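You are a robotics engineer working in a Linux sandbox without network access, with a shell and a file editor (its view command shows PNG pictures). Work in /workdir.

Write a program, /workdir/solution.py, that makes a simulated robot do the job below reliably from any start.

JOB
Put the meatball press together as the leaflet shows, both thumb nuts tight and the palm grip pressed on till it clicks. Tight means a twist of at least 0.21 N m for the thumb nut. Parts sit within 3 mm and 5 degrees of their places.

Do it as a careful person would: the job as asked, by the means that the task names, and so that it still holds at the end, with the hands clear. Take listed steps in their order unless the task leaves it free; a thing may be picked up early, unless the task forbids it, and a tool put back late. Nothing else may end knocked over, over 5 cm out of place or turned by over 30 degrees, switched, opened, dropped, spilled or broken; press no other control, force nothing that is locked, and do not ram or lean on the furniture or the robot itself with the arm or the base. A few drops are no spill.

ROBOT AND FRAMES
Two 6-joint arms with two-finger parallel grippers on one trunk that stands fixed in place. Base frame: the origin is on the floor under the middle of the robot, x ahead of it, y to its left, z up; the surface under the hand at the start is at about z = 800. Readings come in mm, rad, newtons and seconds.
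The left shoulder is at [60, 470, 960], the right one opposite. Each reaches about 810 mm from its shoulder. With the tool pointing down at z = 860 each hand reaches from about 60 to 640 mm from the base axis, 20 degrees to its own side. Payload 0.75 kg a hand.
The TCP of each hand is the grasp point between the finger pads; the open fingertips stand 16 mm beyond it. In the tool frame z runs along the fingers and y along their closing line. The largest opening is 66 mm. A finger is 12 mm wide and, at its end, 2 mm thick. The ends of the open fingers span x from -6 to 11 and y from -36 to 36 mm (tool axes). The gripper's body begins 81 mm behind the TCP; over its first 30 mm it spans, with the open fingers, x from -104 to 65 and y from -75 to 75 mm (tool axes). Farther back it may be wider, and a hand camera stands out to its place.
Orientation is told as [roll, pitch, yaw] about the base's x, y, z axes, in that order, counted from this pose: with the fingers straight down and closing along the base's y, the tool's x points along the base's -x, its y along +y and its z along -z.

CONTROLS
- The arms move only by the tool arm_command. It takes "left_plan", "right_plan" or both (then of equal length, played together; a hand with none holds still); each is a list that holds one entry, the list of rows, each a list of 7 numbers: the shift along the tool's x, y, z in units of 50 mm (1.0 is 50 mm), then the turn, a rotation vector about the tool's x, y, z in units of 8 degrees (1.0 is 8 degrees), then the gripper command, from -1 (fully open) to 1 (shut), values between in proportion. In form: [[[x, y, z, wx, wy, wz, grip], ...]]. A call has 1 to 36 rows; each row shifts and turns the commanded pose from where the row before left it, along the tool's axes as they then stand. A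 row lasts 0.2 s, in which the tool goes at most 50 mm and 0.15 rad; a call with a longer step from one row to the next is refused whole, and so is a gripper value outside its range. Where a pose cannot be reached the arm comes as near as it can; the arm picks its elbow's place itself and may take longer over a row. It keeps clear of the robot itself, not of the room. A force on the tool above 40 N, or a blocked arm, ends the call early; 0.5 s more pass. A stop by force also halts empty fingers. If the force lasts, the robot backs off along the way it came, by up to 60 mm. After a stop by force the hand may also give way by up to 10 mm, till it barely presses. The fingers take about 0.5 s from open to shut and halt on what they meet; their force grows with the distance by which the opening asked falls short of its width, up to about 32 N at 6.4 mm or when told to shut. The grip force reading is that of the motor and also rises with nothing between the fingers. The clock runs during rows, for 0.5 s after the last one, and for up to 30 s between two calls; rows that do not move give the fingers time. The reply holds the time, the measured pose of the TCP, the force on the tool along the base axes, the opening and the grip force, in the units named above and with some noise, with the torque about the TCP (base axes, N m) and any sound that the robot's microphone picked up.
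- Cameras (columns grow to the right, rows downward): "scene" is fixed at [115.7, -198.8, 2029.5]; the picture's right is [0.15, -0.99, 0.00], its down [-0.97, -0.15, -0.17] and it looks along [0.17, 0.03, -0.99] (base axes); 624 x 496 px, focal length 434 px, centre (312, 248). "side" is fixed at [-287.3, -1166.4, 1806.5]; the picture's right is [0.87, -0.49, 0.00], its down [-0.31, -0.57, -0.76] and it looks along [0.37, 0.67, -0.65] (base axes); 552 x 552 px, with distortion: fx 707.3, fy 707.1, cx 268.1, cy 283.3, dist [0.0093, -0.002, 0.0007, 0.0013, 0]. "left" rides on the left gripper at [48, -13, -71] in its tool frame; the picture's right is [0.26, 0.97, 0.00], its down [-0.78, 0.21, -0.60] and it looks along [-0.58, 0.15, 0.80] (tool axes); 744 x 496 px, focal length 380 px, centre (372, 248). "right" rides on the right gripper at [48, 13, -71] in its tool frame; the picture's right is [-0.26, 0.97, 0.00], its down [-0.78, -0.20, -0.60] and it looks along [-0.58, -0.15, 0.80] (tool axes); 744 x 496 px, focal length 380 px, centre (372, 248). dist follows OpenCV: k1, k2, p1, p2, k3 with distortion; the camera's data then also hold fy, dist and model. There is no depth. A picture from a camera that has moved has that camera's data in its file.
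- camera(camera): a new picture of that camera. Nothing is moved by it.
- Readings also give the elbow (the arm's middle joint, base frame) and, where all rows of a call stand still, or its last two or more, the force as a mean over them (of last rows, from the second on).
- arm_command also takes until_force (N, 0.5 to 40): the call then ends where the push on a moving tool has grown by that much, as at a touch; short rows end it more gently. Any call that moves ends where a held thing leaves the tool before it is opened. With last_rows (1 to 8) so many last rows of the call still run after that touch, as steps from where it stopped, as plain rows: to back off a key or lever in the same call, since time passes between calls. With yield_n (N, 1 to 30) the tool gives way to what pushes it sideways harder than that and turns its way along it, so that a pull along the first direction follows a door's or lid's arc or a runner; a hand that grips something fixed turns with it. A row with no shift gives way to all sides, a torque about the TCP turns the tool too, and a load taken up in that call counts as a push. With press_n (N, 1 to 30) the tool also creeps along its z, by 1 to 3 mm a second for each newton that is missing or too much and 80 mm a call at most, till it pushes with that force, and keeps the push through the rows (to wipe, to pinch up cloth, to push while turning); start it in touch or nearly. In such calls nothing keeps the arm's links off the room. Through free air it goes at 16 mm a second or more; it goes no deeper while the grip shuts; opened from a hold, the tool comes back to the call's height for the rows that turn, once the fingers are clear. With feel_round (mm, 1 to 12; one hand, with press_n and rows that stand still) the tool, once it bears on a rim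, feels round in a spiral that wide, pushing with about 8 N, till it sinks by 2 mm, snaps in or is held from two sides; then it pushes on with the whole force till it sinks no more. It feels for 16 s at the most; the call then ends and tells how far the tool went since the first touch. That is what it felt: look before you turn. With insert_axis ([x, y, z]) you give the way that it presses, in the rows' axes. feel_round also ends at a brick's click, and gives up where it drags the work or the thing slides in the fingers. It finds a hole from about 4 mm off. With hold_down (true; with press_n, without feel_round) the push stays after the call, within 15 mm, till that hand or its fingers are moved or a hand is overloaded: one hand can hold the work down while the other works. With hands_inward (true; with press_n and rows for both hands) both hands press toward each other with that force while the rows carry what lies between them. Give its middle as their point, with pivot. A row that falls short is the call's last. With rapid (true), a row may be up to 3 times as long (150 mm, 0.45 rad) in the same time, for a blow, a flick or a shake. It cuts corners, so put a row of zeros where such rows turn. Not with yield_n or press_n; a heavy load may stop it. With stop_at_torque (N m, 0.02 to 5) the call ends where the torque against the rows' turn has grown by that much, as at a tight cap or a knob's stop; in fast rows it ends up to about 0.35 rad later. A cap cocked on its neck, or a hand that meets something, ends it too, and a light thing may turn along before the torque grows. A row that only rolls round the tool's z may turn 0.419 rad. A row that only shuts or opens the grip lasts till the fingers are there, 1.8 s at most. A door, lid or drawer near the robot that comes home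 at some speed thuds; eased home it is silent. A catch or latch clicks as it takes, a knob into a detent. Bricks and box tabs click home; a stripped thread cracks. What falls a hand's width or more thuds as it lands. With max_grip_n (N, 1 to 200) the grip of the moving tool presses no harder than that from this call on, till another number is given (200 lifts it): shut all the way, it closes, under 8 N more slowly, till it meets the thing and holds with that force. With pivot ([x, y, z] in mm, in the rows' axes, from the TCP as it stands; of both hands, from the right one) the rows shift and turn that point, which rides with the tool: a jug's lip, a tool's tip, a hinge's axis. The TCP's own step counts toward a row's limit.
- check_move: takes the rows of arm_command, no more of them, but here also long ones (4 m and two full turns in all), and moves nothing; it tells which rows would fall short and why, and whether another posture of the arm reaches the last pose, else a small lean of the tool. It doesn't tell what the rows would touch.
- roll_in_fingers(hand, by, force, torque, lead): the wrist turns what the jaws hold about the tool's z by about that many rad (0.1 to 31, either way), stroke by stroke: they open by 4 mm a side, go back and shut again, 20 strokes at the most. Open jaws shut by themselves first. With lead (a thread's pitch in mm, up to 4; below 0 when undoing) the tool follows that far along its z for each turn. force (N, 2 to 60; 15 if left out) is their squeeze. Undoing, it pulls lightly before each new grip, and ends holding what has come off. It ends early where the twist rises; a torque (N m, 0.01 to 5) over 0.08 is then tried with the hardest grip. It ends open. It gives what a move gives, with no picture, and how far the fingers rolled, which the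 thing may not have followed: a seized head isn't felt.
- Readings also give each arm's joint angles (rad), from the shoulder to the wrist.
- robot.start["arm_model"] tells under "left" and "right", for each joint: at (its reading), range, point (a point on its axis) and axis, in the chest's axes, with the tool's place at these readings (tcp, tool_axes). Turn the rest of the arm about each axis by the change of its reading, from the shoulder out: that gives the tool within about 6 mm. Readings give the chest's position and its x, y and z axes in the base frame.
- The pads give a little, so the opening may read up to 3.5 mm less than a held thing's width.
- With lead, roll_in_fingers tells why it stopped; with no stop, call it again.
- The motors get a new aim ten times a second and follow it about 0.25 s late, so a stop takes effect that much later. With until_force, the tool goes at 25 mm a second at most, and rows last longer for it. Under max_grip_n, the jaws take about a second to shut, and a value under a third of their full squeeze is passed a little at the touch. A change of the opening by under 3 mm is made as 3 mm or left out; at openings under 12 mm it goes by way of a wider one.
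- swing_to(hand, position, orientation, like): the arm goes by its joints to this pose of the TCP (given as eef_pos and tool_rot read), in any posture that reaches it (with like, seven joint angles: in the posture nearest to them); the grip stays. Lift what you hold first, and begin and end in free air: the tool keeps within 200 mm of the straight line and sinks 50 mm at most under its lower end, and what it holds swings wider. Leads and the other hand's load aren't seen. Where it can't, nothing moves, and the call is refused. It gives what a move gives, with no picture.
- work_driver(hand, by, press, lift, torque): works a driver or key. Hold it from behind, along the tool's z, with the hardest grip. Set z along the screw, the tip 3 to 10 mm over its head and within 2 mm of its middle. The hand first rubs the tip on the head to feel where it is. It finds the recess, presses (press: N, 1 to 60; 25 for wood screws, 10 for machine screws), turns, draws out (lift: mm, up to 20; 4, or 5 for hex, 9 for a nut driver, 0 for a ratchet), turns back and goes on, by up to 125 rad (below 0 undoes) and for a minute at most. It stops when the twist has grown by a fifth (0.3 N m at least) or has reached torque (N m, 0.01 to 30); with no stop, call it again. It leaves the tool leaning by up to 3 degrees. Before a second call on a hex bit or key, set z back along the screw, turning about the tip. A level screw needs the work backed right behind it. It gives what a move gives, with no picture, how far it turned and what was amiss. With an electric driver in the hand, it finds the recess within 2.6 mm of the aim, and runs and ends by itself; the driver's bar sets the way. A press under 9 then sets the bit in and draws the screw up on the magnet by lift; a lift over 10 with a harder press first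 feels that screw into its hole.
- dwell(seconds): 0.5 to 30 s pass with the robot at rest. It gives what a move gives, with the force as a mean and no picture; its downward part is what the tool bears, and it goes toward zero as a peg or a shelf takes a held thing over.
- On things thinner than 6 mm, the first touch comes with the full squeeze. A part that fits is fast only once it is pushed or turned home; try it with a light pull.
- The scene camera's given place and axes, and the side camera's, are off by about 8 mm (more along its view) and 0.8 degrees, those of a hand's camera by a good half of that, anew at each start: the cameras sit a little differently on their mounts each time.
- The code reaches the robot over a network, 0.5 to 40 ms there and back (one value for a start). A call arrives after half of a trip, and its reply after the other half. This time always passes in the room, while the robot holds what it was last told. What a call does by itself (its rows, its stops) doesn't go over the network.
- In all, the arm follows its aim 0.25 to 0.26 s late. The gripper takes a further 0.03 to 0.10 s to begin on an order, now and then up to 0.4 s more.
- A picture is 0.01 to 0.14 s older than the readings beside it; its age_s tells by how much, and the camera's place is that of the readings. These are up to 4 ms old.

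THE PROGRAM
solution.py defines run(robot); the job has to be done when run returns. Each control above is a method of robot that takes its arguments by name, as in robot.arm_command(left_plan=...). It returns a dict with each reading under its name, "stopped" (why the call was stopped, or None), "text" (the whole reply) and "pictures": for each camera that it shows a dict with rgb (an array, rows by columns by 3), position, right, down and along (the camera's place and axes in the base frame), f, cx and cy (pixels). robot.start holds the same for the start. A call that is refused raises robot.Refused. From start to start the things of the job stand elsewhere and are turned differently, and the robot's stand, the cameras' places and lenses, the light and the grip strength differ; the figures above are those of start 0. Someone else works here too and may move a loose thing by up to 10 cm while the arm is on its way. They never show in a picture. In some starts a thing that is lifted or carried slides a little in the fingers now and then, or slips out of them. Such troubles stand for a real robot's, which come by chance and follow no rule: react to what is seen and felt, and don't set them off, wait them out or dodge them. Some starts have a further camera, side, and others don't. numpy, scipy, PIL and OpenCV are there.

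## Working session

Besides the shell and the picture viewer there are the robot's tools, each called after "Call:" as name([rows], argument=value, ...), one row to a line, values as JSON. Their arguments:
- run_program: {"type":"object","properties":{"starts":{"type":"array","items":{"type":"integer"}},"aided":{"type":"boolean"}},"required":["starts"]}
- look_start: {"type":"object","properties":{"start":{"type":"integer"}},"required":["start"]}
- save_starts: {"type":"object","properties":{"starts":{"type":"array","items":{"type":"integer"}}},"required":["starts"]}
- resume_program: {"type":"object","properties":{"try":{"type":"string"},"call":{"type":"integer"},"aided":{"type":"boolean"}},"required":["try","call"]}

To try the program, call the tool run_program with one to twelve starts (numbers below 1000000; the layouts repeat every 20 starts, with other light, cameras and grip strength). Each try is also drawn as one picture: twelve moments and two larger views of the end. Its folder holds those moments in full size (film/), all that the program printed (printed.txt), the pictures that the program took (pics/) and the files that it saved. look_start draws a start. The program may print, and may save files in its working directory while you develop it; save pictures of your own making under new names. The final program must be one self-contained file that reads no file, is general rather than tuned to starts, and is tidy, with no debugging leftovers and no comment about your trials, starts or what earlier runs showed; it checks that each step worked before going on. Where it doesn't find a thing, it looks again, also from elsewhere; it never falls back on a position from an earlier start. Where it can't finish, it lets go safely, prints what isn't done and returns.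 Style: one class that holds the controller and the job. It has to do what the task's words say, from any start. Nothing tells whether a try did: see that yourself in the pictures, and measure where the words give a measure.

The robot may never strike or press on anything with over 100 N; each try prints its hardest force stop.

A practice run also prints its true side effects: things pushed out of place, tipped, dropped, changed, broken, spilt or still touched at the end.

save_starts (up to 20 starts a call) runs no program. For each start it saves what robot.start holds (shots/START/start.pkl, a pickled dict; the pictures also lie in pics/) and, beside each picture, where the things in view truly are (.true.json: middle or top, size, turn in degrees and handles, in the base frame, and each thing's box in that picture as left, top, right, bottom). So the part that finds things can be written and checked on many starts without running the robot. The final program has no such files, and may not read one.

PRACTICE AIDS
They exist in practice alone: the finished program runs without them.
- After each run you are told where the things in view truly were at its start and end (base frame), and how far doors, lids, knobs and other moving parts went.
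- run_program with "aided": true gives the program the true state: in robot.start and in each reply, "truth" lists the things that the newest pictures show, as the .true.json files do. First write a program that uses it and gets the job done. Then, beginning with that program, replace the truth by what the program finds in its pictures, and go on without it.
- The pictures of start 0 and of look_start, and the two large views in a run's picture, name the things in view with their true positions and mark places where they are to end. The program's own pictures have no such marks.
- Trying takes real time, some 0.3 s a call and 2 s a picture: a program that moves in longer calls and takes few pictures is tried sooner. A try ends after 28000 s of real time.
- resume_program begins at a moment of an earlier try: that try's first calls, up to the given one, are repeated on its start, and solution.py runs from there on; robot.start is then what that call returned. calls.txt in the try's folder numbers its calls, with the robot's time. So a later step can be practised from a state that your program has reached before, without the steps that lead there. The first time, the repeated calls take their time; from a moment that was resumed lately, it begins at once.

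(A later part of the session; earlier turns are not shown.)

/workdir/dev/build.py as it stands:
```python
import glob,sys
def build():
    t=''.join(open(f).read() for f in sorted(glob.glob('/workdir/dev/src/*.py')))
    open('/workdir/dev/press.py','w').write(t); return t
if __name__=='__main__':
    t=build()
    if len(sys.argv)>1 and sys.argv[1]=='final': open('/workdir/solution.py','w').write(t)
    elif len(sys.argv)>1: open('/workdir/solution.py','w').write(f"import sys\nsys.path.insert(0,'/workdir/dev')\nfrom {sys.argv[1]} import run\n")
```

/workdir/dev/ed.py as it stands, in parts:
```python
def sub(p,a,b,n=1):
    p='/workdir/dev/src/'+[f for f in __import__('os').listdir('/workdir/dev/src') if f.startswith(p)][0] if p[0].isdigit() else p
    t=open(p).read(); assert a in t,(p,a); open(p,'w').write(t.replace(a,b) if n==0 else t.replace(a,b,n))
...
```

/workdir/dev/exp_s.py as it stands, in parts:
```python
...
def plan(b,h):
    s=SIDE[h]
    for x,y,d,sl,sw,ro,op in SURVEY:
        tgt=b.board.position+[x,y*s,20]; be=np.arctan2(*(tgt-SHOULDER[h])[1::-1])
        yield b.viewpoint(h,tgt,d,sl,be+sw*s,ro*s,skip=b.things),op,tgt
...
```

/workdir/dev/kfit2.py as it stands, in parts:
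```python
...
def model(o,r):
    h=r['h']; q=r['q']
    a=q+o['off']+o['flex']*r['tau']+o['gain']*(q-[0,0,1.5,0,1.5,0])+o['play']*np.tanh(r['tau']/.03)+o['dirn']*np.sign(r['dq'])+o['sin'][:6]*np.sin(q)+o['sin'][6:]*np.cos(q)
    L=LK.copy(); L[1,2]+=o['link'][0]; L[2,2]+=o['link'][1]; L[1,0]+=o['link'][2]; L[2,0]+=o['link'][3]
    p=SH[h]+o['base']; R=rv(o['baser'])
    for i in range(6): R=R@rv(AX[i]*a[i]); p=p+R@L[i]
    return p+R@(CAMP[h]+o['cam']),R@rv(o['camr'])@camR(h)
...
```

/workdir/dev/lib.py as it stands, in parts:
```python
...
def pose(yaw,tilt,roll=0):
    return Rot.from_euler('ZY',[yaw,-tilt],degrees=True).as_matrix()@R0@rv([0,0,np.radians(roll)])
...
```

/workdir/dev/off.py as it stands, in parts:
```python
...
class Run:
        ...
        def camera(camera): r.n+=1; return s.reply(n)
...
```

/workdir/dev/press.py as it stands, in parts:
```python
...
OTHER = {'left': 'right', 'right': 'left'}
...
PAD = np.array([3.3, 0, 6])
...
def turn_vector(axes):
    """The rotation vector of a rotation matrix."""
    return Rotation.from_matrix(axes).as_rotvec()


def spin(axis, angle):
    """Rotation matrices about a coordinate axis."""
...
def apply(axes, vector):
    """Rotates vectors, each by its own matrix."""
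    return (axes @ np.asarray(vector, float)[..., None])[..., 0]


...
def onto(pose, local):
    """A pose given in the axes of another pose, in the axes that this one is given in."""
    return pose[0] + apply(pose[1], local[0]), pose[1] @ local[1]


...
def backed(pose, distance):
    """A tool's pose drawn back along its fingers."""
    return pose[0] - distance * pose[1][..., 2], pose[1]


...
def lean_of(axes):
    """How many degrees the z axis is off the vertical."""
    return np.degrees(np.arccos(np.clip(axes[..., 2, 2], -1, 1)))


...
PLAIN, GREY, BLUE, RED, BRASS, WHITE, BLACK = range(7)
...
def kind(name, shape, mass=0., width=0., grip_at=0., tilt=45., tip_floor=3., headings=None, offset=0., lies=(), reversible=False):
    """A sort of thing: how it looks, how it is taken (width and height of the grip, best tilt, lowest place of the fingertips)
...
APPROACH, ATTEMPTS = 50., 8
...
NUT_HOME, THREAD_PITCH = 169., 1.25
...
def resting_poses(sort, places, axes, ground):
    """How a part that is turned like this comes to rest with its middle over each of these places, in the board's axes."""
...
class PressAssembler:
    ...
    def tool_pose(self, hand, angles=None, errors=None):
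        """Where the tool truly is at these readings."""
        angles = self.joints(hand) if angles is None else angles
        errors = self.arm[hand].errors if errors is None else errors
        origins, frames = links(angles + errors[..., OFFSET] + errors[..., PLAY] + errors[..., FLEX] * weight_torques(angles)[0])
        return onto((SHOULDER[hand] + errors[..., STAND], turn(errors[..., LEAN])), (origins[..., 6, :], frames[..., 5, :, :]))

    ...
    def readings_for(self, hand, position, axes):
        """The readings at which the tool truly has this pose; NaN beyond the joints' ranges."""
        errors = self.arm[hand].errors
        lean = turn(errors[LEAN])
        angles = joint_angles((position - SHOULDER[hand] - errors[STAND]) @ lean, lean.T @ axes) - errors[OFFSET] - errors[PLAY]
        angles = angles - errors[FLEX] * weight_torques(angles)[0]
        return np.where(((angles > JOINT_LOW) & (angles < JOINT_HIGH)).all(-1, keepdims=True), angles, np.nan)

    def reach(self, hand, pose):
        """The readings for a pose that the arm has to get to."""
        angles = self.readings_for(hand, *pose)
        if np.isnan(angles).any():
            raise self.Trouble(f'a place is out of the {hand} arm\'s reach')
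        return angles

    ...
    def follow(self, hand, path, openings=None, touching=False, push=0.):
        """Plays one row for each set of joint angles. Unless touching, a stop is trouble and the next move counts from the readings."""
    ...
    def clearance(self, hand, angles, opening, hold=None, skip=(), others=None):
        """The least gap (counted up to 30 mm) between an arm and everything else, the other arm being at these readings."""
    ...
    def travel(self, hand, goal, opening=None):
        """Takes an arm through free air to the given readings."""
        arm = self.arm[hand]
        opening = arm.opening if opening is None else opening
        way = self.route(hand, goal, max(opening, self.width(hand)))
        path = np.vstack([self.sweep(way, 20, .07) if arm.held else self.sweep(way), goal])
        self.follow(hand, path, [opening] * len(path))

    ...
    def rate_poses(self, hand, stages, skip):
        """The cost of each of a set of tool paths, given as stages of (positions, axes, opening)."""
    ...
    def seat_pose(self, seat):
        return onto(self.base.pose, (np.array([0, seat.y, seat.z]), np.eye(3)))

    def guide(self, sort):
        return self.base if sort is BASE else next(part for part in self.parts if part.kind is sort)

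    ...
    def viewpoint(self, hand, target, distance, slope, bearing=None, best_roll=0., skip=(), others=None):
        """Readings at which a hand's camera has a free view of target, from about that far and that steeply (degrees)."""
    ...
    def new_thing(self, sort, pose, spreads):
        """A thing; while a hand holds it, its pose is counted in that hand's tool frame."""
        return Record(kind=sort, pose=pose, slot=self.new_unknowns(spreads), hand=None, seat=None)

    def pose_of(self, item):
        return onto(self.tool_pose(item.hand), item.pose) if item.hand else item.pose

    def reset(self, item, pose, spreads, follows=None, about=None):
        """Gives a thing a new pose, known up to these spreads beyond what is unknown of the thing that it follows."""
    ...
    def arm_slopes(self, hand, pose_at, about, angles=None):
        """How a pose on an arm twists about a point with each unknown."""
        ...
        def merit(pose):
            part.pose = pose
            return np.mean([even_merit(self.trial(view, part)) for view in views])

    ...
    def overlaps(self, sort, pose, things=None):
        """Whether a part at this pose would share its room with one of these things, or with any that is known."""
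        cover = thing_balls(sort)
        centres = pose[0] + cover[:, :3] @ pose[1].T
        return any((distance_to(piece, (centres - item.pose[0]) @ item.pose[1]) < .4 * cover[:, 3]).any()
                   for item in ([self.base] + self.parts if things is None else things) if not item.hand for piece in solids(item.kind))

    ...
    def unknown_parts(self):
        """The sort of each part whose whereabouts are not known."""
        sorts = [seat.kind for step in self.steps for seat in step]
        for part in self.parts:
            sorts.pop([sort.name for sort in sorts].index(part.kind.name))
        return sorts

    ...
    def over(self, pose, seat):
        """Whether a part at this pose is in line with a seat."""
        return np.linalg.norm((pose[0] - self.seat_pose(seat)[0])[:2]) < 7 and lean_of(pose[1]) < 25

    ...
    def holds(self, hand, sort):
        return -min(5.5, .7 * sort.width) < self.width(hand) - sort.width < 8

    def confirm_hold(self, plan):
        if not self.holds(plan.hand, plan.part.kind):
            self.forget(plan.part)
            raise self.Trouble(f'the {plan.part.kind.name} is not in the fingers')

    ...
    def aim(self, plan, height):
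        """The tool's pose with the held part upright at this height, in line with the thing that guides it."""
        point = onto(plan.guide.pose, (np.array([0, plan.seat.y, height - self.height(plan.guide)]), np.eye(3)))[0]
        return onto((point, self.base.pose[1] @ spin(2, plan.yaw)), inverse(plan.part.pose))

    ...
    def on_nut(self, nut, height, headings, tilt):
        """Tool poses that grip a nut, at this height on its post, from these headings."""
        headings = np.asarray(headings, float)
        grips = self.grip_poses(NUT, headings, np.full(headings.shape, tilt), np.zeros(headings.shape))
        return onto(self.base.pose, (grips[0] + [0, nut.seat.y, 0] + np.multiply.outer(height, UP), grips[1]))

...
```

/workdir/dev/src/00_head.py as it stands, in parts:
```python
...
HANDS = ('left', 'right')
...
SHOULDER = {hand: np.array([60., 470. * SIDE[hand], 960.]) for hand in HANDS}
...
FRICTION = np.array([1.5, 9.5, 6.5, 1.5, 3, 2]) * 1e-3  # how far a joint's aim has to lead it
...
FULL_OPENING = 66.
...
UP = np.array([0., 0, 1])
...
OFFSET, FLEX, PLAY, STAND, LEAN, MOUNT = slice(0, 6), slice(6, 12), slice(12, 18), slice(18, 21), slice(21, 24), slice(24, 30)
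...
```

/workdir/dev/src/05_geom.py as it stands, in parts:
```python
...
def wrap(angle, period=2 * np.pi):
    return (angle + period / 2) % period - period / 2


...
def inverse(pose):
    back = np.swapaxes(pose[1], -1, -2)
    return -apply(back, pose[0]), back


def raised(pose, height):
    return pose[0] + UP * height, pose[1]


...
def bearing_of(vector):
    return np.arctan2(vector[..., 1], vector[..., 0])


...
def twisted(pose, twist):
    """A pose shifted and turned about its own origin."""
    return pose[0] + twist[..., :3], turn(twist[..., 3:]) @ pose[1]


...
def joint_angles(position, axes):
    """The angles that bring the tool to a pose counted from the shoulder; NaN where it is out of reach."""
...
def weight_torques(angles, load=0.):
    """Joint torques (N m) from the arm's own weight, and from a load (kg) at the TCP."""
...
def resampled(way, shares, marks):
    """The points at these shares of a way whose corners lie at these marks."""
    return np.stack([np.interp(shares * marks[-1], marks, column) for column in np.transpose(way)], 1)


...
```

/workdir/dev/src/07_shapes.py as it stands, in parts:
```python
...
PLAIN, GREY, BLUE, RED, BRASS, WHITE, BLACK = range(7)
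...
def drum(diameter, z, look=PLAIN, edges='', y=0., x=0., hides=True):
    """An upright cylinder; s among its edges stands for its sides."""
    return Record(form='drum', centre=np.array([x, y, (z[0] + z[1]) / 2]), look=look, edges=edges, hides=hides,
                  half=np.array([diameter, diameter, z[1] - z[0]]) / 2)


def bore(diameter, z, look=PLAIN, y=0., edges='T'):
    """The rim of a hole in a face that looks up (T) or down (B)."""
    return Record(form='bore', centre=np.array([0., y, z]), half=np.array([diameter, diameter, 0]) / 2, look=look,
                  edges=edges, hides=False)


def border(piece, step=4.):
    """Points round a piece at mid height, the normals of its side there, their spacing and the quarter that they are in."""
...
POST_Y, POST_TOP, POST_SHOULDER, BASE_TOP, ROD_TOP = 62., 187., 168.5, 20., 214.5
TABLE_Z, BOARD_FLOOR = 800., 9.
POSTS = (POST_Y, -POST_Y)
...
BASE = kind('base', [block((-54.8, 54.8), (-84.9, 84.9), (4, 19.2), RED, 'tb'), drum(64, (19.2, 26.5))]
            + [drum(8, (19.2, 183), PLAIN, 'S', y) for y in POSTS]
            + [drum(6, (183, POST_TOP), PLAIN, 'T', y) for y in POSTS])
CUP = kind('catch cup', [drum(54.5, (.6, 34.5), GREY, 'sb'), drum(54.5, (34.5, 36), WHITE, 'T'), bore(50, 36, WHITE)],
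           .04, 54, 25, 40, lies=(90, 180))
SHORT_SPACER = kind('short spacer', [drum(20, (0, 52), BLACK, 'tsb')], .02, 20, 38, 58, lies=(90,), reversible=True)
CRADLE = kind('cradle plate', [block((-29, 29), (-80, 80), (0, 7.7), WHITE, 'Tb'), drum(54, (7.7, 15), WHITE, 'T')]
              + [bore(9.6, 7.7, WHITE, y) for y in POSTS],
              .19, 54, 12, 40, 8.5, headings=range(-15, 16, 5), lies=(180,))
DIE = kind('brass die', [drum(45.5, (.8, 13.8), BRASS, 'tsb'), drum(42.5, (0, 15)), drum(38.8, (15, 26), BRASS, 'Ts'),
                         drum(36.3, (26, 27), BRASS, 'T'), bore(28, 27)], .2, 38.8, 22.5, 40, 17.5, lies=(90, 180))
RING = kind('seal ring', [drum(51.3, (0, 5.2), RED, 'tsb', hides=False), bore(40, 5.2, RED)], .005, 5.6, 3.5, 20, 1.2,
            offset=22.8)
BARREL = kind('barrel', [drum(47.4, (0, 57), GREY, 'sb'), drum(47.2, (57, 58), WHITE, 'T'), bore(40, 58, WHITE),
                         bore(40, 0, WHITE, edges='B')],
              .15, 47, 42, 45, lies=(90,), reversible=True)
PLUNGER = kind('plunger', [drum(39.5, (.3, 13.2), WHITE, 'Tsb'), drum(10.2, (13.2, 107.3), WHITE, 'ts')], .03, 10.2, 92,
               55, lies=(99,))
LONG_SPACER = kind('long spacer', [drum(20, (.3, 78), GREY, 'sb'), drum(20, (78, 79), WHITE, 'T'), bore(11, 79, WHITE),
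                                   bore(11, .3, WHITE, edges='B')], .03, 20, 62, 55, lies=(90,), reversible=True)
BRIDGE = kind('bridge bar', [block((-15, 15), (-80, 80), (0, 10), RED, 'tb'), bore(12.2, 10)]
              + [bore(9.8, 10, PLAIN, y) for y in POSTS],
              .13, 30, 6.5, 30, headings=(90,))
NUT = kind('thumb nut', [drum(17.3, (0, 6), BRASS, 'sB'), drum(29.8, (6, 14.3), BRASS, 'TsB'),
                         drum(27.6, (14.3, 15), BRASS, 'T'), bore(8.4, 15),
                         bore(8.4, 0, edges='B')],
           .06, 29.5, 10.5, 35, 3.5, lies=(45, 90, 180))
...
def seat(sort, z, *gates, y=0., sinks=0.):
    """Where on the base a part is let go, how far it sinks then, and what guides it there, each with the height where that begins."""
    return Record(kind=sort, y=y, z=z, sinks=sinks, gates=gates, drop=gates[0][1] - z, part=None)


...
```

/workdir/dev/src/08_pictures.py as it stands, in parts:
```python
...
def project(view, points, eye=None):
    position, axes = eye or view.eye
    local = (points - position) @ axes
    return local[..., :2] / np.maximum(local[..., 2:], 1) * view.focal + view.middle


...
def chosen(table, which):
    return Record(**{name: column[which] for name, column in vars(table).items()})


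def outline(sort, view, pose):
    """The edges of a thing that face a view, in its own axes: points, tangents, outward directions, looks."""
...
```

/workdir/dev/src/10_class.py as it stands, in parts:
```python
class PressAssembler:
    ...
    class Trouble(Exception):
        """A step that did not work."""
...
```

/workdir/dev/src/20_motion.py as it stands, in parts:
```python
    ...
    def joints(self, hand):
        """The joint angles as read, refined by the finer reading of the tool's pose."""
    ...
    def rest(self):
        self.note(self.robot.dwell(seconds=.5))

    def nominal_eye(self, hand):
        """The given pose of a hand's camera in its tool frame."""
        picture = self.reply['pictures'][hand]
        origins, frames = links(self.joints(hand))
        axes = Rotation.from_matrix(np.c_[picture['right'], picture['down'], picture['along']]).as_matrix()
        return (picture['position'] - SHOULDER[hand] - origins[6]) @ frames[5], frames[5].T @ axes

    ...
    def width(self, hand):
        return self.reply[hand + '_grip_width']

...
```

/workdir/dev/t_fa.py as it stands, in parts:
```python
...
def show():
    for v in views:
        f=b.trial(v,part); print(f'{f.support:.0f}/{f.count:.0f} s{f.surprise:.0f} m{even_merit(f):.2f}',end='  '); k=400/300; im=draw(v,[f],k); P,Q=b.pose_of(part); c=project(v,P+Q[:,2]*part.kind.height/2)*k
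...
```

```bash
cd /workdir/dev; cat ed.py; cat > tidy1.py <<'EOF'
from ed import sub
# 00
sub('00','''OFFSET, FLEX, PLAY, STAND, LEAN, MOUNT = slice(0, 6), slice(6, 12), slice(12, 18), slice(18, 21), slice(21, 24), slice(24, 30)
''','''OFFSET, FLEX, PLAY = slice(0, 6), slice(6, 12), slice(12, 18)
STAND, LEAN, MOUNT = slice(18, 21), slice(21, 24), slice(24, 30)
''')
sub('00','''[-14.2, 3.5, -20]])
''','''[-14.2, 3.5, -20]])

''')
# 05
sub('05','''        shoulder = np.arctan2(out, wrist[..., 2]) - np.arccos((upper**2 + span**2 - fore**2)
                                                              / (2 * upper * span)) - bend
''','''        above = np.arccos((upper**2 + span**2 - fore**2) / (2 * upper * span))
        shoulder = np.arctan2(out, wrist[..., 2]) - above - bend
''')
sub('05','''def wrap(angle, period=2 * np.pi):
''','''def wrap(angle, period=2 * np.pi):
    """An angle brought to within half a period of zero."""
''')
sub('05','''def inverse(pose):
''','''def inverse(pose):
    """The pose that undoes this one."""
''')
sub('05','''def raised(pose, height):
''','''def raised(pose, height):
    """A pose shifted upwards."""
''')
sub('05','''def bearing_of(vector):
''','''def bearing_of(vector):
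    """A vector's direction as seen from above."""
''')
sub('05','''    return .5 * t + .5 * t * t * (3 - 2 * t)

''','''    return .5 * t + .5 * t * t * (3 - 2 * t)
''')
# 07
sub('07','''"""A box between these limits. Its edges that count: t top, b bottom; in capitals also within the thing's outline."""''','''"""A box between these limits. The edges that count: t top, b bottom; in capitals, also within the outline."""''')
sub('07','''"""Points round a piece at mid height, the normals of its side there, their spacing and the quarter that they are in."""''','''"""Points round a piece at mid height, with its side's normals, their spacing and the quarter that each is in."""''')
sub('07','''                points = piece.centre + UP * piece.half[2] * np.tile(np.linspace(-1, 1, 2 * count + 1)[1::2],
                                                                     2)[:, None]
''','''                levels = np.tile(np.linspace(-1, 1, 2 * count + 1)[1::2], 2)
                points = piece.centre + UP * piece.half[2] * levels[:, None]
''')
sub('07','''            columns = spacing, groups + 4 * (face + 1) + 12 * number, face, piece.look, letter.isupper(), piece.form == 'bore', piece.half[0]
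''','''            columns = (spacing, groups + 4 * (face + 1) + 12 * number, face, piece.look, letter.isupper(),
                       piece.form == 'bore', piece.half[0])
''')
sub('07','''    """A sort of thing: how it looks, how it is taken (width and height of the grip, best tilt, lowest place of the fingertips)
    and how far its axis leans in each way that it can lie after a fall. These angles are in degrees."""''','''    """A sort of thing: how it looks, how it is taken (the grip's width, height and best tilt, the fingertips' lowest
    place) and how far its axis leans in each way that it can lie after a fall. These angles are in degrees."""''')
sub('07','''                  tip_floor=tip_floor,
                  headings=headings, offset=offset, lies=lies, reversible=reversible, round=shape[0].form == 'drum',
                  height=height,
                  middle=UP * height / 2, radius=max(piece.half[1] for piece in shape))
''','''                  tip_floor=tip_floor, headings=headings, offset=offset, lies=lies, reversible=reversible,
                  round=shape[0].form == 'drum', height=height, middle=UP * height / 2,
                  radius=max(piece.half[1] for piece in shape))
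''')
sub('07','''APPROACH, ATTEMPTS = 50., 8
DEPTHS = 1, .65, .4, .15, -.1
BOARD_REGION = np.array([420, 0, TABLE_Z]), (220, 220)  # the middle of the table in front of the robot, and how far round it
''','''APPROACH = 50.  # from how far back the fingers come straight at a part
ATTEMPTS = 8  # for each step
DEPTHS = 1, .65, .4, .15, -.1  # of a grip, see grip_poses
BOARD_REGION = np.array([420, 0, TABLE_Z]), (220, 220)  # where the board's middle is sought, and how far round that
''')
sub('07','''                         drum(27.6, (14.3, 15), BRASS, 'T'), bore(8.4, 15),
                         bore(8.4, 0, edges='B')],
''','''                         drum(27.6, (14.3, 15), BRASS, 'T'), bore(8.4, 15), bore(8.4, 0, edges='B')],
''')
sub('07','''"""Where on the base a part is let go, how far it sinks then, and what guides it there, each with the height where that begins."""''','''"""Where on the base a part is let go, and how far it sinks then. Gates: what guides it, and from what height."""''')
sub('07','''    return [[seat(CUP, BASE_TOP, (BASE, 26.5))], [seat(SHORT_SPACER, BASE_TOP, *posts, y=y) for y in POSTS],
            [seat(CRADLE, 72, *posts)],
            [seat(DIE, 80, (CRADLE, 87))], [seat(RING, 106.5, (DIE, 107), sinks=11.5)], [seat(BARREL, 100, (DIE, 107))],
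            [seat(PLUNGER, 107, (BARREL, 158))], [seat(LONG_SPACER, 80, *posts, y=y) for y in POSTS],
            [seat(BRIDGE, 159, (PLUNGER, ROD_TOP), *posts)], [seat(NUT, 176, posts[0], y=y) for y in POSTS],
''','''    return [[seat(CUP, BASE_TOP, (BASE, 26.5))],
            [seat(SHORT_SPACER, BASE_TOP, *posts, y=y) for y in POSTS],
            [seat(CRADLE, 72, *posts)],
            [seat(DIE, 80, (CRADLE, 87))],
            [seat(RING, 106.5, (DIE, 107), sinks=11.5)],
            [seat(BARREL, 100, (DIE, 107))],
            [seat(PLUNGER, 107, (BARREL, 158))],
            [seat(LONG_SPACER, 80, *posts, y=y) for y in POSTS],
            [seat(BRIDGE, 159, (PLUNGER, ROD_TOP), *posts)],
            [seat(NUT, 176, posts[0], y=y) for y in POSTS],
''')
sub('07','''          (-100, 260, 270, 60, 0, -.6, 66),
          (-80, 340, 270, 50, -.5, -.6, 66), (-40, 360, 270, 60, -.5, -.6, 66), (-20, 360, 270, 60, -.5, .6, 66))
''','''          (-100, 260, 270, 60, 0, -.6, 66), (-80, 340, 270, 50, -.5, -.6, 66), (-40, 360, 270, 60, -.5, -.6, 66),
          (-20, 360, 270, 60, -.5, .6, 66))
''')
sub('07','''def solids(sort):
''','''def solids(sort):
    """The pieces of a thing that take up room."""
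''')
sub('07','''"""The height, at each mm round the board's middle, of what a part may rest on: the ground and these (pose, pieces) pairs."""''','''"""How high a part would rest at each mm round the board's middle: on the ground or on these (pose, pieces)."""''')
sub('07','''"""How a part that is turned like this comes to rest with its middle over each of these places, in the board's axes."""''','''"""How a part, turned like this, comes to rest with its middle over each of these places, in the board's axes."""''')
sub('07','''    rims = [(border(piece, 3. + sort.radius / 40)[0] - piece.centre) * [share, 1, 1] + piece.centre
            + UP * end * piece.half[2]
            for piece in solids(sort) for share in (1, .4) for end in (-1, 1)]
''','''    rims = [(border(piece, 3. + sort.radius / 40)[0] - piece.centre) * [share, 1, 1] + piece.centre
            + UP * end * piece.half[2] for piece in solids(sort) for share in (1, .4) for end in (-1, 1)]
''')
sub('07','''    return np.c_[places, heights[np.arange(len(places)),
                                 best]] - leanings[best] @ axes @ sort.middle, leanings[best] @ axes
''','''    middles = np.c_[places, heights[np.arange(len(places)), best]]
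    return middles - leanings[best] @ axes @ sort.middle, leanings[best] @ axes
''')
# 08
sub('08','''def project(view, points, eye=None):
''','''def project(view, points, eye=None):
    """The pixels at which points show."""
''')
sub('08','''    return np.clip(pixels[..., 1] + .5, 0,
                   height - 1).astype(np.int32), np.clip(pixels[..., 0] + .5, 0, width - 1).astype(np.int32)
''','''    return (np.clip(pixels[..., 1] + .5, 0, height - 1).astype(np.int32),
            np.clip(pixels[..., 0] + .5, 0, width - 1).astype(np.int32))
''')
sub('08','''def chosen(table, which):
''','''def chosen(table, which):
    """Some rows of a table that is kept by columns."""
''')
sub('08','''    bearing = np.arctan2(*sight[side].T[1::-1]) + (table.group[side] % 2 * 2
                                                   - 1) * np.arccos(table.radius[side]
                                                                    / np.maximum(away, table.radius[side]))
''','''    grazing = np.arccos(table.radius[side] / np.maximum(away, table.radius[side]))
    bearing = bearing_of(sight[side]) + (table.group[side] % 2 * 2 - 1) * grazing
''')
sub('08','''                      2 * group + (side > 0), 1.5)
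                     for share in np.linspace(.12, .88, count)]
''','''                      2 * group + (side > 0), 1.5) for share in np.linspace(.12, .88, count)]
''')
sub('08','''"""A model's edges as they lie in a view, and how they move across themselves (pixels) when the model is twisted."""''','''"""A model's edges as they lie in a view, and how far (pixels) a twist of the model moves them sideways."""''')
sub('08','''    normals *= np.copysign(1, ((project(view, points + model.outward @ pose[1].T * .1) - pixels)
                               * normals).sum(1))[:, None]
''','''    outward = project(view, points + model.outward @ pose[1].T * .1) - pixels
    normals *= np.copysign(1, (outward * normals).sum(1))[:, None]
''')
sub('08','''    return chosen(Record(points=points, pixels=pixels, normals=normals,
                         slopes=np.c_[pull, np.cross(points - pose[0], pull)], look=model.look,
                         group=model.group, weight=np.minimum(model.spacing * length * 10 / 3, 1),
                         scale=view.focal / depth[:, 0]), shows)
''','''    return chosen(Record(points=points, pixels=pixels, normals=normals, look=model.look, group=model.group,
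                         slopes=np.c_[pull, np.cross(points - pose[0], pull)], scale=view.focal / depth[:, 0],
                         weight=np.minimum(model.spacing * length * 10 / 3, 1)), shows)
''')
sub('08','''"""Across each edge point, every half pixel up to reach: how well an edge of the picture there suits, and its exact offset."""''','''"""Across each edge point, every half pixel up to reach: how well an edge there suits, and its exact offset."""''')
sub('08','''    xx, xy, yy, level = np.moveaxis(cv2.remap(view.tensor, spots, None, cv2.INTER_CUBIC,
                                              borderMode=cv2.BORDER_REPLICATE), 2, 0)
''','''    tensor = cv2.remap(view.tensor, spots, None, cv2.INTER_CUBIC, borderMode=cv2.BORDER_REPLICATE)
    xx, xy, yy, level = np.moveaxis(tensor, 2, 0)
''')
sub('08','''        smooth = np.minimum(cv2.GaussianBlur(suits.astype(np.float32), (0, 1), blur, borderType=cv2.BORDER_CONSTANT)
                            * blur * 2.5, 1)
''','''        smooth = cv2.GaussianBlur(suits.astype(np.float32), (0, 1), blur, borderType=cv2.BORDER_CONSTANT)
        smooth = np.minimum(smooth * blur * 2.5, 1)
''')
sub('08','''        scores = smooth[rows, columns] @ edges.weight * 40 / (edges.weight.sum()
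                                                              + 15) - .5 * (((twist + tries) @ stiffness)
                                                                            * (twist + tries)).sum(1)
''','''        surprise = (((twist + tries) @ stiffness) * (twist + tries)).sum(1)
        scores = smooth[rows, columns] @ edges.weight * 40 / (edges.weight.sum() + 15) - .5 * surprise
''')
sub('08','''"""The further twist that fits the edges best, each stretch of them allowed a small bias; its covariance; each point's support."""''','''"""The further twist that fits best (each stretch of edge may be biased), its covariance, each point's support."""''')
sub('08','''"""Fits a model (a function that gives its edges for a view and a pose) to views, from a pose that is known up to prior."""''','''"""Fits a model (a function from a view and a pose to its edges) to views, from a pose known up to prior."""''')
sub('08','''    return Record(twist=twist, spread=doubt, support=support.sum(), count=edges.weight.sum(),
                  quality=support.sum() / edges.weight.sum(),
                  surprise=twist @ np.linalg.solve(prior, twist), blur=blurs[0], edges=edges,
                  shares=support / edges.weight)
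''','''    return Record(twist=twist, spread=doubt, support=support.sum(), count=edges.weight.sum(), blur=blurs[0],
                  quality=support.sum() / edges.weight.sum(), surprise=twist @ np.linalg.solve(prior, twist),
                  edges=edges, shares=support / edges.weight)
''')
sub('08','''"""For poses that lie close together: the summed contrast of the right look across a thing's edges, and how many of them show."""''','''"""For poses that lie close together: the contrast in look across a thing's edges, and how much of them shows."""''')
sub('08','''    normals *= (np.copysign(reach, ((outward - at_centre) * normals).sum(1))
                / (np.linalg.norm(normals, axis=1) + 1e-9))[:, None]
''','''    lengths = np.linalg.norm(normals, axis=1) + 1e-9
    normals *= (np.copysign(reach, ((outward - at_centre) * normals).sum(1)) / lengths)[:, None]
''')
sub('08','''    x, y, z = (np.c_[axes[:, i], position[:, i]].astype(np.float32)
               @ np.c_[model.points, np.ones(len(normals))].T.astype(np.float32) for i in range(3))
''','''    points = np.c_[model.points, np.ones(len(normals))].T.astype(np.float32)
    x, y, z = (np.c_[axes[:, i], position[:, i]].astype(np.float32) @ points for i in range(3))
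''')
# 10
sub('10','''                                 goal=self.joints(hand),
                                 last_seen=self.joints(hand), slack=np.zeros(6), friction=FRICTION.copy(),
                                 opening=FULL_OPENING,
                                 held=None, push=0., free=True, eye=self.nominal_eye(hand)) for hand in HANDS}
''','''                                 goal=self.joints(hand), last_seen=self.joints(hand), slack=np.zeros(6),
                                 friction=FRICTION.copy(), opening=FULL_OPENING, held=None, push=0., free=True,
                                 eye=self.nominal_eye(hand)) for hand in HANDS}
''')
# 20
sub('20','''    def rest(self):
''','''    def rest(self):
        """Lets the arms come to a stand."""
''')
sub('20','''        angles = joint_angles((position - SHOULDER[hand] - errors[STAND]) @ lean,
                              lean.T @ axes) - errors[OFFSET] - errors[PLAY]
        angles = angles - errors[FLEX] * weight_torques(angles)[0]
''','''        angles = joint_angles((position - SHOULDER[hand] - errors[STAND]) @ lean, lean.T @ axes)
        angles = angles - errors[OFFSET] - errors[PLAY]
        angles = angles - errors[FLEX] * weight_torques(angles)[0]
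''')
sub('20','''raise self.Trouble(f'a place is out of the {hand} arm\\'s reach')''','''raise self.Trouble(f'the {hand} arm cannot reach a place')''')
sub('20','''    def width(self, hand):
''','''    def width(self, hand):
        """The fingers' opening as read."""
''')
sub('20','''"""The poses to command, from the present one on, so that the joints go through path despite sag, friction and pushing down."""''','''"""The poses to command, from now on, that lead the joints along path despite sag, friction and a push down."""''')
sub('20','''"""Plays one row for each set of joint angles. Unless touching, a stop is trouble and the next move counts from the readings."""''','''"""Plays one row for each set of joint angles, and tells whether all were played.

        Unless touching, a stop is trouble and the next move counts from the readings.
        """''')
sub('20','''            halves = resampled(np.vstack([arm.goal, path]), np.linspace(0, 1, 2 * len(path) + 1)[1:],
                               np.arange(len(path) + 1))
''','''            shares = np.linspace(0, 1, 2 * len(path) + 1)[1:]
            halves = resampled(np.vstack([arm.goal, path]), shares, np.arange(len(path) + 1))
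''')
sub('20','''            arm.goal, arm.slack, arm.opening, arm.push = path[last - 1], slack[last], openings[last - 1], pushes[last - 1]
''','''            arm.goal, arm.slack = path[last - 1], slack[last]
            arm.opening, arm.push = openings[last - 1], pushes[last - 1]
''')
sub('20','''"""Rows along a way through joint space, given by its corners, with about this speed (mm) and rate (rad) a row."""''','''"""Rows along a way through joint space, given by its corners, at about this speed (mm) and rate (rad) each."""''')
sub('20','''        rows = np.r_[0, np.cumsum(np.max([shifts / speed, twists / rate, np.abs(np.diff(way, axis=0)).max(1) / .15], 0)
                                  + 1e-9)]
''','''        steps = np.abs(np.diff(way, axis=0)).max(1)
        rows = np.r_[0, np.cumsum(np.max([shifts / speed, twists / rate, steps / .15], 0) + 1e-9)]
''')
sub('20','''"""Corrects the tool's pose until these points (tool frame) are in place, level and in height; lets up where it is blocked."""''','''"""Corrects the tool's pose till these points (tool frame) are in place; lets up where it is blocked."""''')
sub('20','''            arm.friction = np.clip(arm.friction + .15 * (target - arm.goal) * arm.slack * reversed_, .6 * FRICTION,
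                                   1.5 * FRICTION)
''','''            shortfall = (target - arm.goal) * arm.slack * reversed_
            arm.friction = np.clip(arm.friction + .15 * shortfall, .6 * FRICTION, 1.5 * FRICTION)
''')
EOF
python3 tidy1.py
```

```text
def sub(p,a,b,n=1):
    p='/workdir/dev/src/'+[f for f in __import__('os').listdir('/workdir/dev/src') if f.startswith(p)][0] if p[0].isdigit() else p
    t=open(p).read(); assert a in t,(p,a); open(p,'w').write(t.replace(a,b) if n==0 else t.replace(a,b,n))
def redo(p,name,new):
    """replace a whole def"""
    import re,os
    p='/workdir/dev/src/'+[f for f in os.listdir('/workdir/dev/src') if f.startswith(p)][0]
    L=open(p).read().split('\n'); i=[k for k,l in enumerate(L) if l.lstrip().startswith(f'def {name}(')][0]; ind=len(L[i])-len(L[i].lstrip()); j=i+1
    while j<len(L) and (not L[j].strip() or len(L[j])-len(L[j].lstrip())>ind): j+=1
    while not L[j-1].strip(): j-=1
    open(p,'w').write('\n'.join(L[:i]+(new.strip('\n').split('\n') if new else [])+L[j+(not new):]))
```

```bash
cd /workdir/dev; cat > tidy2.py <<'EOF'
from ed import sub
# 30
sub('30','''"""The least gap (counted up to 30 mm) between an arm and everything else, the other arm being at these readings."""''','''"""The least gap (up to 30 mm) between an arm and all else; others: the other arm's readings to allow for."""''')
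sub('30','''"""Ways through joint space, by their corners: straight ones, ones that lift the arm, and ones along arcs of the tool."""''','''"""Ways through joint space, by their corners: straight, with the arm lifted, and along arcs of the tool."""''')
sub('30','''        bump = np.exp(-((t - self.rng.uniform())
                        / self.rng.uniform(.15, .5))**2) * np.minimum(np.minimum(t, 1 - t) * 6, 1)
''','''        middle, breadth = self.rng.uniform(), self.rng.uniform(.15, .5)
        bump = np.exp(-((t - middle) / breadth)**2) * np.minimum(np.minimum(t, 1 - t) * 6, 1)
''')
sub('30','''"""A short way that keeps clear of everything: low and over the board with a part in the hand, high while a part is astray."""''','''"""A short, free way: low and over the board with a part in the hand, high while a part is astray."""''')
sub('30','''            risk = np.maximum(np.abs(x) - 70,
                              0) / 25 + z / 70 if arm.held else np.maximum(160 - z, 0) / (10 if astray else 200)
''','''            if arm.held:
                risk = np.maximum(np.abs(x) - 70, 0) / 25 + z / 70
            else:
                risk = np.maximum(160 - z, 0) / (10 if astray else 200)
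''')
sub('30','''                option.gap = (self.clearance(hand, option.samples[::stride], opening, arm.held)
                              - option.wanted[::stride]).min()
''','''                gaps = self.clearance(hand, option.samples[::stride], opening, arm.held)
                option.gap = (gaps - option.wanted[::stride]).min()
''')
sub('30','''"""Tool poses in a part's axes that put the pads on it. A depth below 1 takes it nearer the fingertips, and at last higher up."""''','''"""Tool poses, in a part's axes, that put the pads on it.

        A depth below 1 takes the part nearer to the fingertips, and one below 0.4 also higher up.
        """''')
sub('30','''        return UP * level[..., None] - apply(axes, lowest + share[..., None] * (PAD - lowest)
                                             + [0, sort.offset, 0]), axes
''','''        touch = lowest + share[..., None] * (PAD - lowest) + [0, sort.offset, 0]
        return UP * level[..., None] - apply(axes, touch), axes
''')
sub('30','''"""The cost of taking a part, at this pose, with each of these grips; more where it is hidden from the hand's camera."""''','''"""The cost of taking a part, at this pose, with each of these grips; more where the camera can't see it."""''')
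sub('30','''    def seat_pose(self, seat):
''','''    def seat_pose(self, seat):
        """Where a seat is at present."""
''')
sub('30','''    def guide(self, sort):
''','''    def guide(self, sort):
        """The thing of this sort, which guides a later part to its seat."""
''')
sub('30','''        headings = np.arange(-180, 180,
                             10) if sort.headings is None else np.r_[sort.headings, np.add(sort.headings, 180)]
        depth, roll, tilt, heading = (grid.ravel()
                                      for grid in np.meshgrid(depths, (0, 180), tilts, headings, indexing='ij'))
''','''        headings = np.arange(-180, 180, 10) if sort.round else np.r_[sort.headings, np.add(sort.headings, 180)]
        depth, roll, tilt, heading = map(np.ravel, np.meshgrid(depths, (0, 180), tilts, headings, indexing='ij'))
''')
sub('30','''                        best = Record(cost=cost[i], hand=hand, part=part, origin=pose, seat=seat,
                                      grip=(grips[0][i], grips[1][i]),
                                      strain=picking[i] + choices.cost[i], direct=True)
''','''                        best = Record(cost=cost[i], hand=hand, part=part, origin=pose, seat=seat, direct=True,
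                                      grip=(grips[0][i], grips[1][i]), strain=picking[i] + choices.cost[i])
''')
sub('30','''"""The best way to take a part that cannot go straight to its seat: also by its underside, a bar also off its middle."""''','''"""The best way to take a part only to lay it down anew: also by its underside, a bar also off its middle."""''')
sub('30','''                best = Record(cost=cost[i], hand=hand, part=part, origin=part.pose, seat=seat,
                              grip=(grips[0][i], grips[1][i]), direct=False)
''','''                best = Record(cost=cost[i], hand=hand, part=part, origin=part.pose, seat=seat, direct=False,
                              grip=(grips[0][i], grips[1][i]))
''')
sub('30','''        spot = spots[np.argmax(np.minimum(room, 50)
                               - np.abs(np.linalg.norm(spots - SHOULDER[hand], axis=1) - 480) / 20)]
        rise, heading, tilt, roll = (grid.ravel()
                                     for grid in np.meshgrid([0, 7, 14], range(0, 360, 10), range(0, 71, 5), (0, 180)))
''','''        stretch = np.abs(np.linalg.norm(spots - SHOULDER[hand], axis=1) - 480)
        spot = spots[np.argmax(np.minimum(room, 50) - stretch / 20)]
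        rise, heading, tilt, roll = map(np.ravel, np.meshgrid([0, 7, 14], range(0, 360, 10), range(0, 71, 5), (0, 180)))
''')
sub('30','''        rims = np.vstack([border(piece)[0] + UP * end * piece.half[2] for piece in solids(part.kind)
                          for end in (-1, 1)])
''','''        rims = np.vstack([border(piece)[0] + UP * end * piece.half[2]
                          for piece in solids(part.kind) for end in (-1, 1)])
''')
sub('30','''        cost = self.rate_poses(hand, stages + [(positions + UP * 35, axes, part.kind.width)],
                               ()) + lean_of(axes @ part.pose[1]) / 2 + rise / 3
        cost += 2 * np.maximum(2 - self.clearance(hand, self.readings_for(hand, positions + UP * 8, axes),
                                                  self.width(hand), part, others=()), 0)
''','''        stages.append((positions + UP * 35, axes, part.kind.width))
        angles = self.readings_for(hand, positions + UP * 8, axes)
        gaps = self.clearance(hand, angles, self.width(hand), part, others=())
        cost = self.rate_poses(hand, stages, ()) + lean_of(axes @ part.pose[1]) / 2 + rise / 3
        cost += 2 * np.maximum(2 - gaps, 0)
''')
# 35
sub('35','''"""Readings at which a hand's camera has a free view of target, from about that far and that steeply (degrees)."""''','''"""Readings at which a hand's camera sees target freely, from about that far and that steeply (degrees)."""''')
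sub('35','''(grid.ravel() for grid in np.meshgrid(''','''map(np.ravel, np.meshgrid(''')
sub('35','''                + (roll - best_roll)**2
                + (np.maximum(.3 - room, 0)**2).sum(1) * 30 + .15 * ((angles - arm.goal)**2).sum(1))
''','''                + (roll - best_roll)**2 + (np.maximum(.3 - room, 0)**2).sum(1) * 30
                + .15 * ((angles - arm.goal)**2).sum(1))
''')
# 40
sub('40','''    def pose_of(self, item):
''','''    def pose_of(self, item):
        """A thing's pose in the base frame, whether it is held or not."""
''')
sub('40','''        slopes[:, arm.slot] = np.c_[positions[1:] - positions[0],
                                    turn_vector(axes[1:] @ axes[0].T)].T / steps.diagonal()
''','''        twists = np.c_[positions[1:] - positions[0], turn_vector(axes[1:] @ axes[0].T)]
        slopes[:, arm.slot] = twists.T / steps.diagonal()
''')
sub('40','''            slopes, axes = self.arm_slopes(item.hand, self.tool_pose,
                                           self.pose_of(item)[0]), self.tool_pose(item.hand)[1]
''','''            slopes = self.arm_slopes(item.hand, self.tool_pose, self.pose_of(item)[0])
            axes = self.tool_pose(item.hand)[1]
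''')
sub('40','''"""Looks whether a held part has slid in the fingers, and takes its new pose if one suits the views clearly better."""''','''"""Looks whether a held part has slid in the fingers, and takes a new pose that suits clearly better."""''')
sub('40','''                score = merit(onto(inverse(tool),
                                   twisted(start, fit.twist))) - np.linalg.norm(part.pose[0] - before[0]) / 700
                if score > best:
                    best, found = score, part.pose
''','''                pose = onto(inverse(tool), twisted(start, fit.twist))
                score = merit(pose) - np.linalg.norm(pose[0] - before[0]) / 700
                if score > best:
                    best, found = score, pose
''')
sub('40','''"""The resting poses with this lean (degrees), within a stretch of the board, at which the views suit a part best."""''','''"""The resting poses with this lean (degrees), within a stretch of the board, that suit the views best."""''')
sub('40','''        yaws = np.arange(0, np.pi * (1 + (lying and not sort.reversible)),
                         1.3 * step / span) if lying or not sort.round else [0.]
''','''        period = 2 * np.pi if lying and not sort.reversible else np.pi
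        yaws = np.arange(0, period, 1.3 * step / span) if lying or not sort.round else [0.]
''')
sub('40','''                                  [piece for piece in solids(item.kind) if piece.half[0] > 12])
                                 for item in press])
''','''                                  [piece for piece in solids(item.kind) if piece.half[0] > 12]) for item in press])
''')
sub('40','''                poses = onto(self.board.pose,
                             resting_poses(sort, places, spin(2, yaw) @ spin(1, np.radians(lean)), ground))
''','''                axes = spin(2, yaw) @ spin(1, np.radians(lean))
                poses = onto(self.board.pose, resting_poses(sort, places, axes, ground))
''')
sub('40','''        best = []
        for score, position, axes in sorted(found, key=lambda entry: -entry[0]):
            if score > .08 and len(best) < 12 and all(np.linalg.norm(position - other[0]) > max(.7 * span, 12)
                                                      for other in best):
''','''        best, apart = [], max(.7 * span, 12)
        for score, position, axes in sorted(found, key=lambda entry: -entry[0]):
            if score > .08 and len(best) < 12 and all(np.linalg.norm(position - other[0]) > apart for other in best):
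''')
sub('40','''"""Fits of a sort of part to the views, from each of these poses. In rating a fit, each view may be a little off."""''','''"""Fits of a sort of part to the views, from each of these poses. In rating one, each view may be a bit off."""''')
sub('40','''            prior = np.diag([*[2 + sort.radius / 25] * 2, 30 * lean, lean, lean, .001 if sort.round
                             and abs(pose[1][2, 2]) > .8 else .05])**2
''','''            shift, yaw = 2 + sort.radius / 25, .001 if sort.round and abs(pose[1][2, 2]) > .8 else .05
            prior = np.diag([shift, shift, 30 * lean, lean, lean, yaw])**2
''')
sub('40','''                fit.merit = support / (count + 30) - fit.surprise / 400 - .06 * misses + np.clip(.7 * change - .05, 0, .14)
''','''                hint = np.clip(.7 * change - .05, 0, .14)
                fit.merit = support / (count + 30) - fit.surprise / 400 - .06 * misses + hint
''')
sub('40','''"""Adds those of the unknown parts that the views show within a stretch of the board: standing, or also as after a fall."""''','''"""Adds the unknown parts that the views show within a stretch of the board: standing, or also fallen."""''')
sub('40','''            if fit.merit > least and any(sort is fit.kind
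                                         for sort in self.unknown_parts()) and not self.overlaps(fit.kind, fit.pose, added):
                added.append(self.new_thing(fit.kind, fit.pose, np.sqrt(fit.spread.diagonal())
                                            + [1, 1, .2, 0, 0, .005]))
''','''            missing = any(sort is fit.kind for sort in self.unknown_parts())
            if fit.merit > least and missing and not self.overlaps(fit.kind, fit.pose, added):
                spreads = np.sqrt(fit.spread.diagonal()) + [1, 1, .2, 0, 0, .005]
                added.append(self.new_thing(fit.kind, fit.pose, spreads))
''')
# 45
sub('45','''"""The looks, and last the density of edges, that the fixed camera's view shows at each point of the table round the board."""''','''"""The looks, and last the density of edges, that the fixed camera shows all over the table round the board."""''')
sub('45','''        layers = [*view.maps[[PLAIN, RED, BRASS, BLACK]],
                  np.sqrt(view.tensor[..., 0] + view.tensor[..., 2]) / view.tensor[..., 3]]
''','''        density = np.sqrt(view.tensor[..., 0] + view.tensor[..., 2]) / view.tensor[..., 3]
        layers = [*view.maps[[PLAIN, RED, BRASS, BLACK]], density]
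''')
sub('45','''        strength = cv2.GaussianBlur(np.abs(change[:-1]).max(0), (0, 0),
                                    2) * (cv2.GaussianBlur(change[-1], (0, 0), 4) > -.005)
''','''        busier = cv2.GaussianBlur(change[-1], (0, 0), 4) > -.005
        strength = cv2.GaussianBlur(np.abs(change[:-1]).max(0), (0, 0), 2) * busier
''')
sub('45','''"""Looks for the parts whose whereabouts are not known: where something has turned up, where one last was, and all over."""''','''"""Looks for the unknown parts: where something has turned up, where one last was, and then all over."""''')
# 50
sub('50','''    def holds(self, hand, sort):
''','''    def holds(self, hand, sort):
        """Whether the shut fingers stand as far apart as this sort of part is wide."""
''')
sub('50','''    def confirm_hold(self, plan):
''','''    def confirm_hold(self, plan):
        """Checks that the part is still in the fingers."""
''')
sub('50','''        self.travel(hand, self.reach(hand, backed(onto(part.pose, plan.grip), APPROACH)),
                    min(sort.width + 14, FULL_OPENING))
''','''        opening = min(sort.width + 14, FULL_OPENING)
        self.travel(hand, self.reach(hand, backed(onto(part.pose, plan.grip), APPROACH)), opening)
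''')
sub('50','''    def height(self, part):
''','''    def height(self, part):
        """How far a part's underside is above that of the base."""
''')
sub('50','''"""Carries a part to above its seat, unless it is there, and takes the other hand's camera to where it sees that from the side."""''','''"""Carries a part to above its seat, unless it is there, and has the other hand watch from the side."""''')
sub('50','''            above = np.array([self.readings_for(hand, *self.aim(plan, seat.z + seat.drop + rise))
                              for rise in (26, 20, 14)])
''','''            entry = seat.z + seat.drop
            above = np.array([self.readings_for(hand, *self.aim(plan, entry + rise)) for rise in (26, 20, 14)])
''')
sub('50','''        stages = [self.arm[hand].goal] + [self.reach(hand, self.aim(plan, seat.z + share * seat.drop))
                                          for share in (.5, 0)]
''','''        stages = [self.arm[hand].goal]
        stages += [self.reach(hand, self.aim(plan, seat.z + share * seat.drop)) for share in (.5, 0)]
''')
sub('50','''        angles = self.viewpoint(OTHER[hand], target, 190 + .4 * seat.drop, 25,
                                natural + .5 * wrap(across - natural, np.pi), 0, [self.base], stages)
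''','''        bearing = natural + .5 * wrap(across - natural, np.pi)
        angles = self.viewpoint(OTHER[hand], target, 190 + .4 * seat.drop, 25, bearing, 0, [self.base], stages)
''')
sub('50','''        circles = spin(2, rows * 2 * np.pi / 8)[..., 0] * radius * np.minimum(np.minimum(rows, rows[-1] - rows) / 3,
                                                                              1)[:, None]
        position, axes = self.aim(plan, start)
        positions = position + circles + np.minimum(rows / (rows[-1] - 1),
                                                    1)[:, None] * (self.aim(plan, end)[0] - position)
        self.follow(plan.hand, self.reach(plan.hand, (positions, np.broadcast_to(axes, (len(rows), 3, 3)))),
                    touching=True)
''','''        swell = np.minimum(np.minimum(rows, rows[-1] - rows) / 3, 1)[:, None]
        circles = spin(2, rows * 2 * np.pi / 8)[..., 0] * radius * swell
        position, axes = self.aim(plan, start)
        descent = np.minimum(rows / (rows[-1] - 1), 1)[:, None] * (self.aim(plan, end)[0] - position)
        path = self.reach(plan.hand, (position + circles + descent, np.broadcast_to(axes, (len(rows), 3, 3))))
        self.follow(plan.hand, path, touching=True)
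''')
sub('50','''"""Takes a held part all the way down to its seat; the ring, whose inside has no room for a finger, only to where it drops on."""''','''"""Takes a held part down to its seat; the ring, with a finger inside it, only to where it slips on."""''')
sub('50','''"""Moves a part within its seat's play onto the axis of the base, so that the plays of the stack do not add up."""''','''"""Moves a part, within its seat's play, onto the base's axis, so that the stack's plays do not add up."""''')
sub('50','''"""Lifts a held part clear and lays it on a free stretch of the board; one that may topple there has to be found anew."""''','''"""Lifts a held part clear and lays it on the board; one that may topple there has to be found anew."""''')
sub('50','''            angles = self.readings_for(hand, position + np.outer([.2, .4, .7, 1], way),
                                       np.broadcast_to(axes, (4, 3, 3)))
''','''            positions = position + np.outer([.2, .4, .7, 1], way)
            angles = self.readings_for(hand, positions, np.broadcast_to(axes, (len(positions), 3, 3)))
''')
# 60
sub('60','''                    best = Record(cost=cost.min(), hand=hand, tilt=tilt,
                                  headings=headings[cost.argmin():][:4 * steps + 1:4], free=[])
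''','''                    best = Record(cost=cost.min(), hand=hand, tilt=tilt, height=nut.seat.z, snug=False, free=[],
                                  headings=headings[cost.argmin():][:4 * steps + 1:4])
''')
sub('60','''            nut.strokes.height, nut.strokes.snug = nut.seat.z, False
''','')
sub('60','''"""Turns the hand round a nut from one heading to another, and tells the twist (N m) that then works against tightening."""''','''"""Turns the hand round a nut from one heading to another, and tells the twist (N m) against tightening."""''')
sub('60','''        self.follow(strokes.hand,
                    self.reach(strokes.hand, self.on_nut(nut, strokes.height, start + share * (end - start),
                                                         strokes.tilt)), touching=True)
''','''        poses = self.on_nut(nut, strokes.height, start + share * (end - start), strokes.tilt)
        self.follow(strokes.hand, self.reach(strokes.hand, poses), touching=True)
''')
sub('60','''            wanted = heading - .08 if rise > .1 or strokes.snug else strokes.headings[strokes.headings < heading - .01][0]
''','''            ahead = strokes.headings[strokes.headings < heading - .01]
            wanted = heading - .08 if rise > .1 or strokes.snug else ahead[0]
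''')
sub('60','''        strokes.height = max(strokes.height - THREAD_PITCH * (strokes.headings[0] - heading) / (2 * np.pi),
                             NUT_HOME + .3)
''','''        sunk = THREAD_PITCH * (strokes.headings[0] - heading) / (2 * np.pi)
        strokes.height = max(strokes.height - sunk, NUT_HOME + .3)
''')
sub('60','''            self.reset(nut, raised(self.seat_pose(nut.seat), strokes.height - nut.seat.z), [.4, .4, .7, .01, .01, 0],
                       self.base)
''','''            pose = raised(self.seat_pose(nut.seat), strokes.height - nut.seat.z)
            self.reset(nut, pose, [.4, .4, .7, .01, .01, 0], self.base)
''')
sub('70','''"""Fits a loose part to one of the seats that are due; one that lies too awkwardly for that is first laid down anew."""''','''"""Fits a loose part to a seat that is due; one that lies too awkwardly for that is first laid down anew."""''')
sub('99','''
def run(robot):
''','''

def run(robot):
    """Puts the meatball press together."""
''')
EOF
python3 tidy2.py; python3 build.py; awk 'length>120 {print FILENAME": "FNR": "length}' src/*.py; python3 -m pyflakes press.py 2>&1 | head; python3 -m pycodestyle --max-line-length=120 press.py 2>&1 | head; wc press.py; grep -n -B3 '^# ---' press.py | head -40
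```

```text
python3.13: No module named pyflakes
python3.13: No module named pycodestyle
  2006  13454 112780 press.py
10-import numpy as np
11-from scipy.spatial.transform import Rotation
12-
13:# ---------------------------------------------------------------- the robot
--
45-FINGER_RIDGE = np.array([[15.7, 17.5, -20], [8.2, 2.1, 16], [8.3, 0, 16], [-1.6, 0, 16], [-14.2, 3.5, -20]])
46-
47-
48:# ---------------------------------------------------------------- geometry
--
179-    return .5 * t + .5 * t * t * (3 - 2 * t)
180-
181-
182:# ---------------------------------------------------------------- the things
--
436-    return middles - leanings[best] @ axes @ sort.middle, leanings[best] @ axes
437-
438-
439:# ---------------------------------------------------------------- pictures
```

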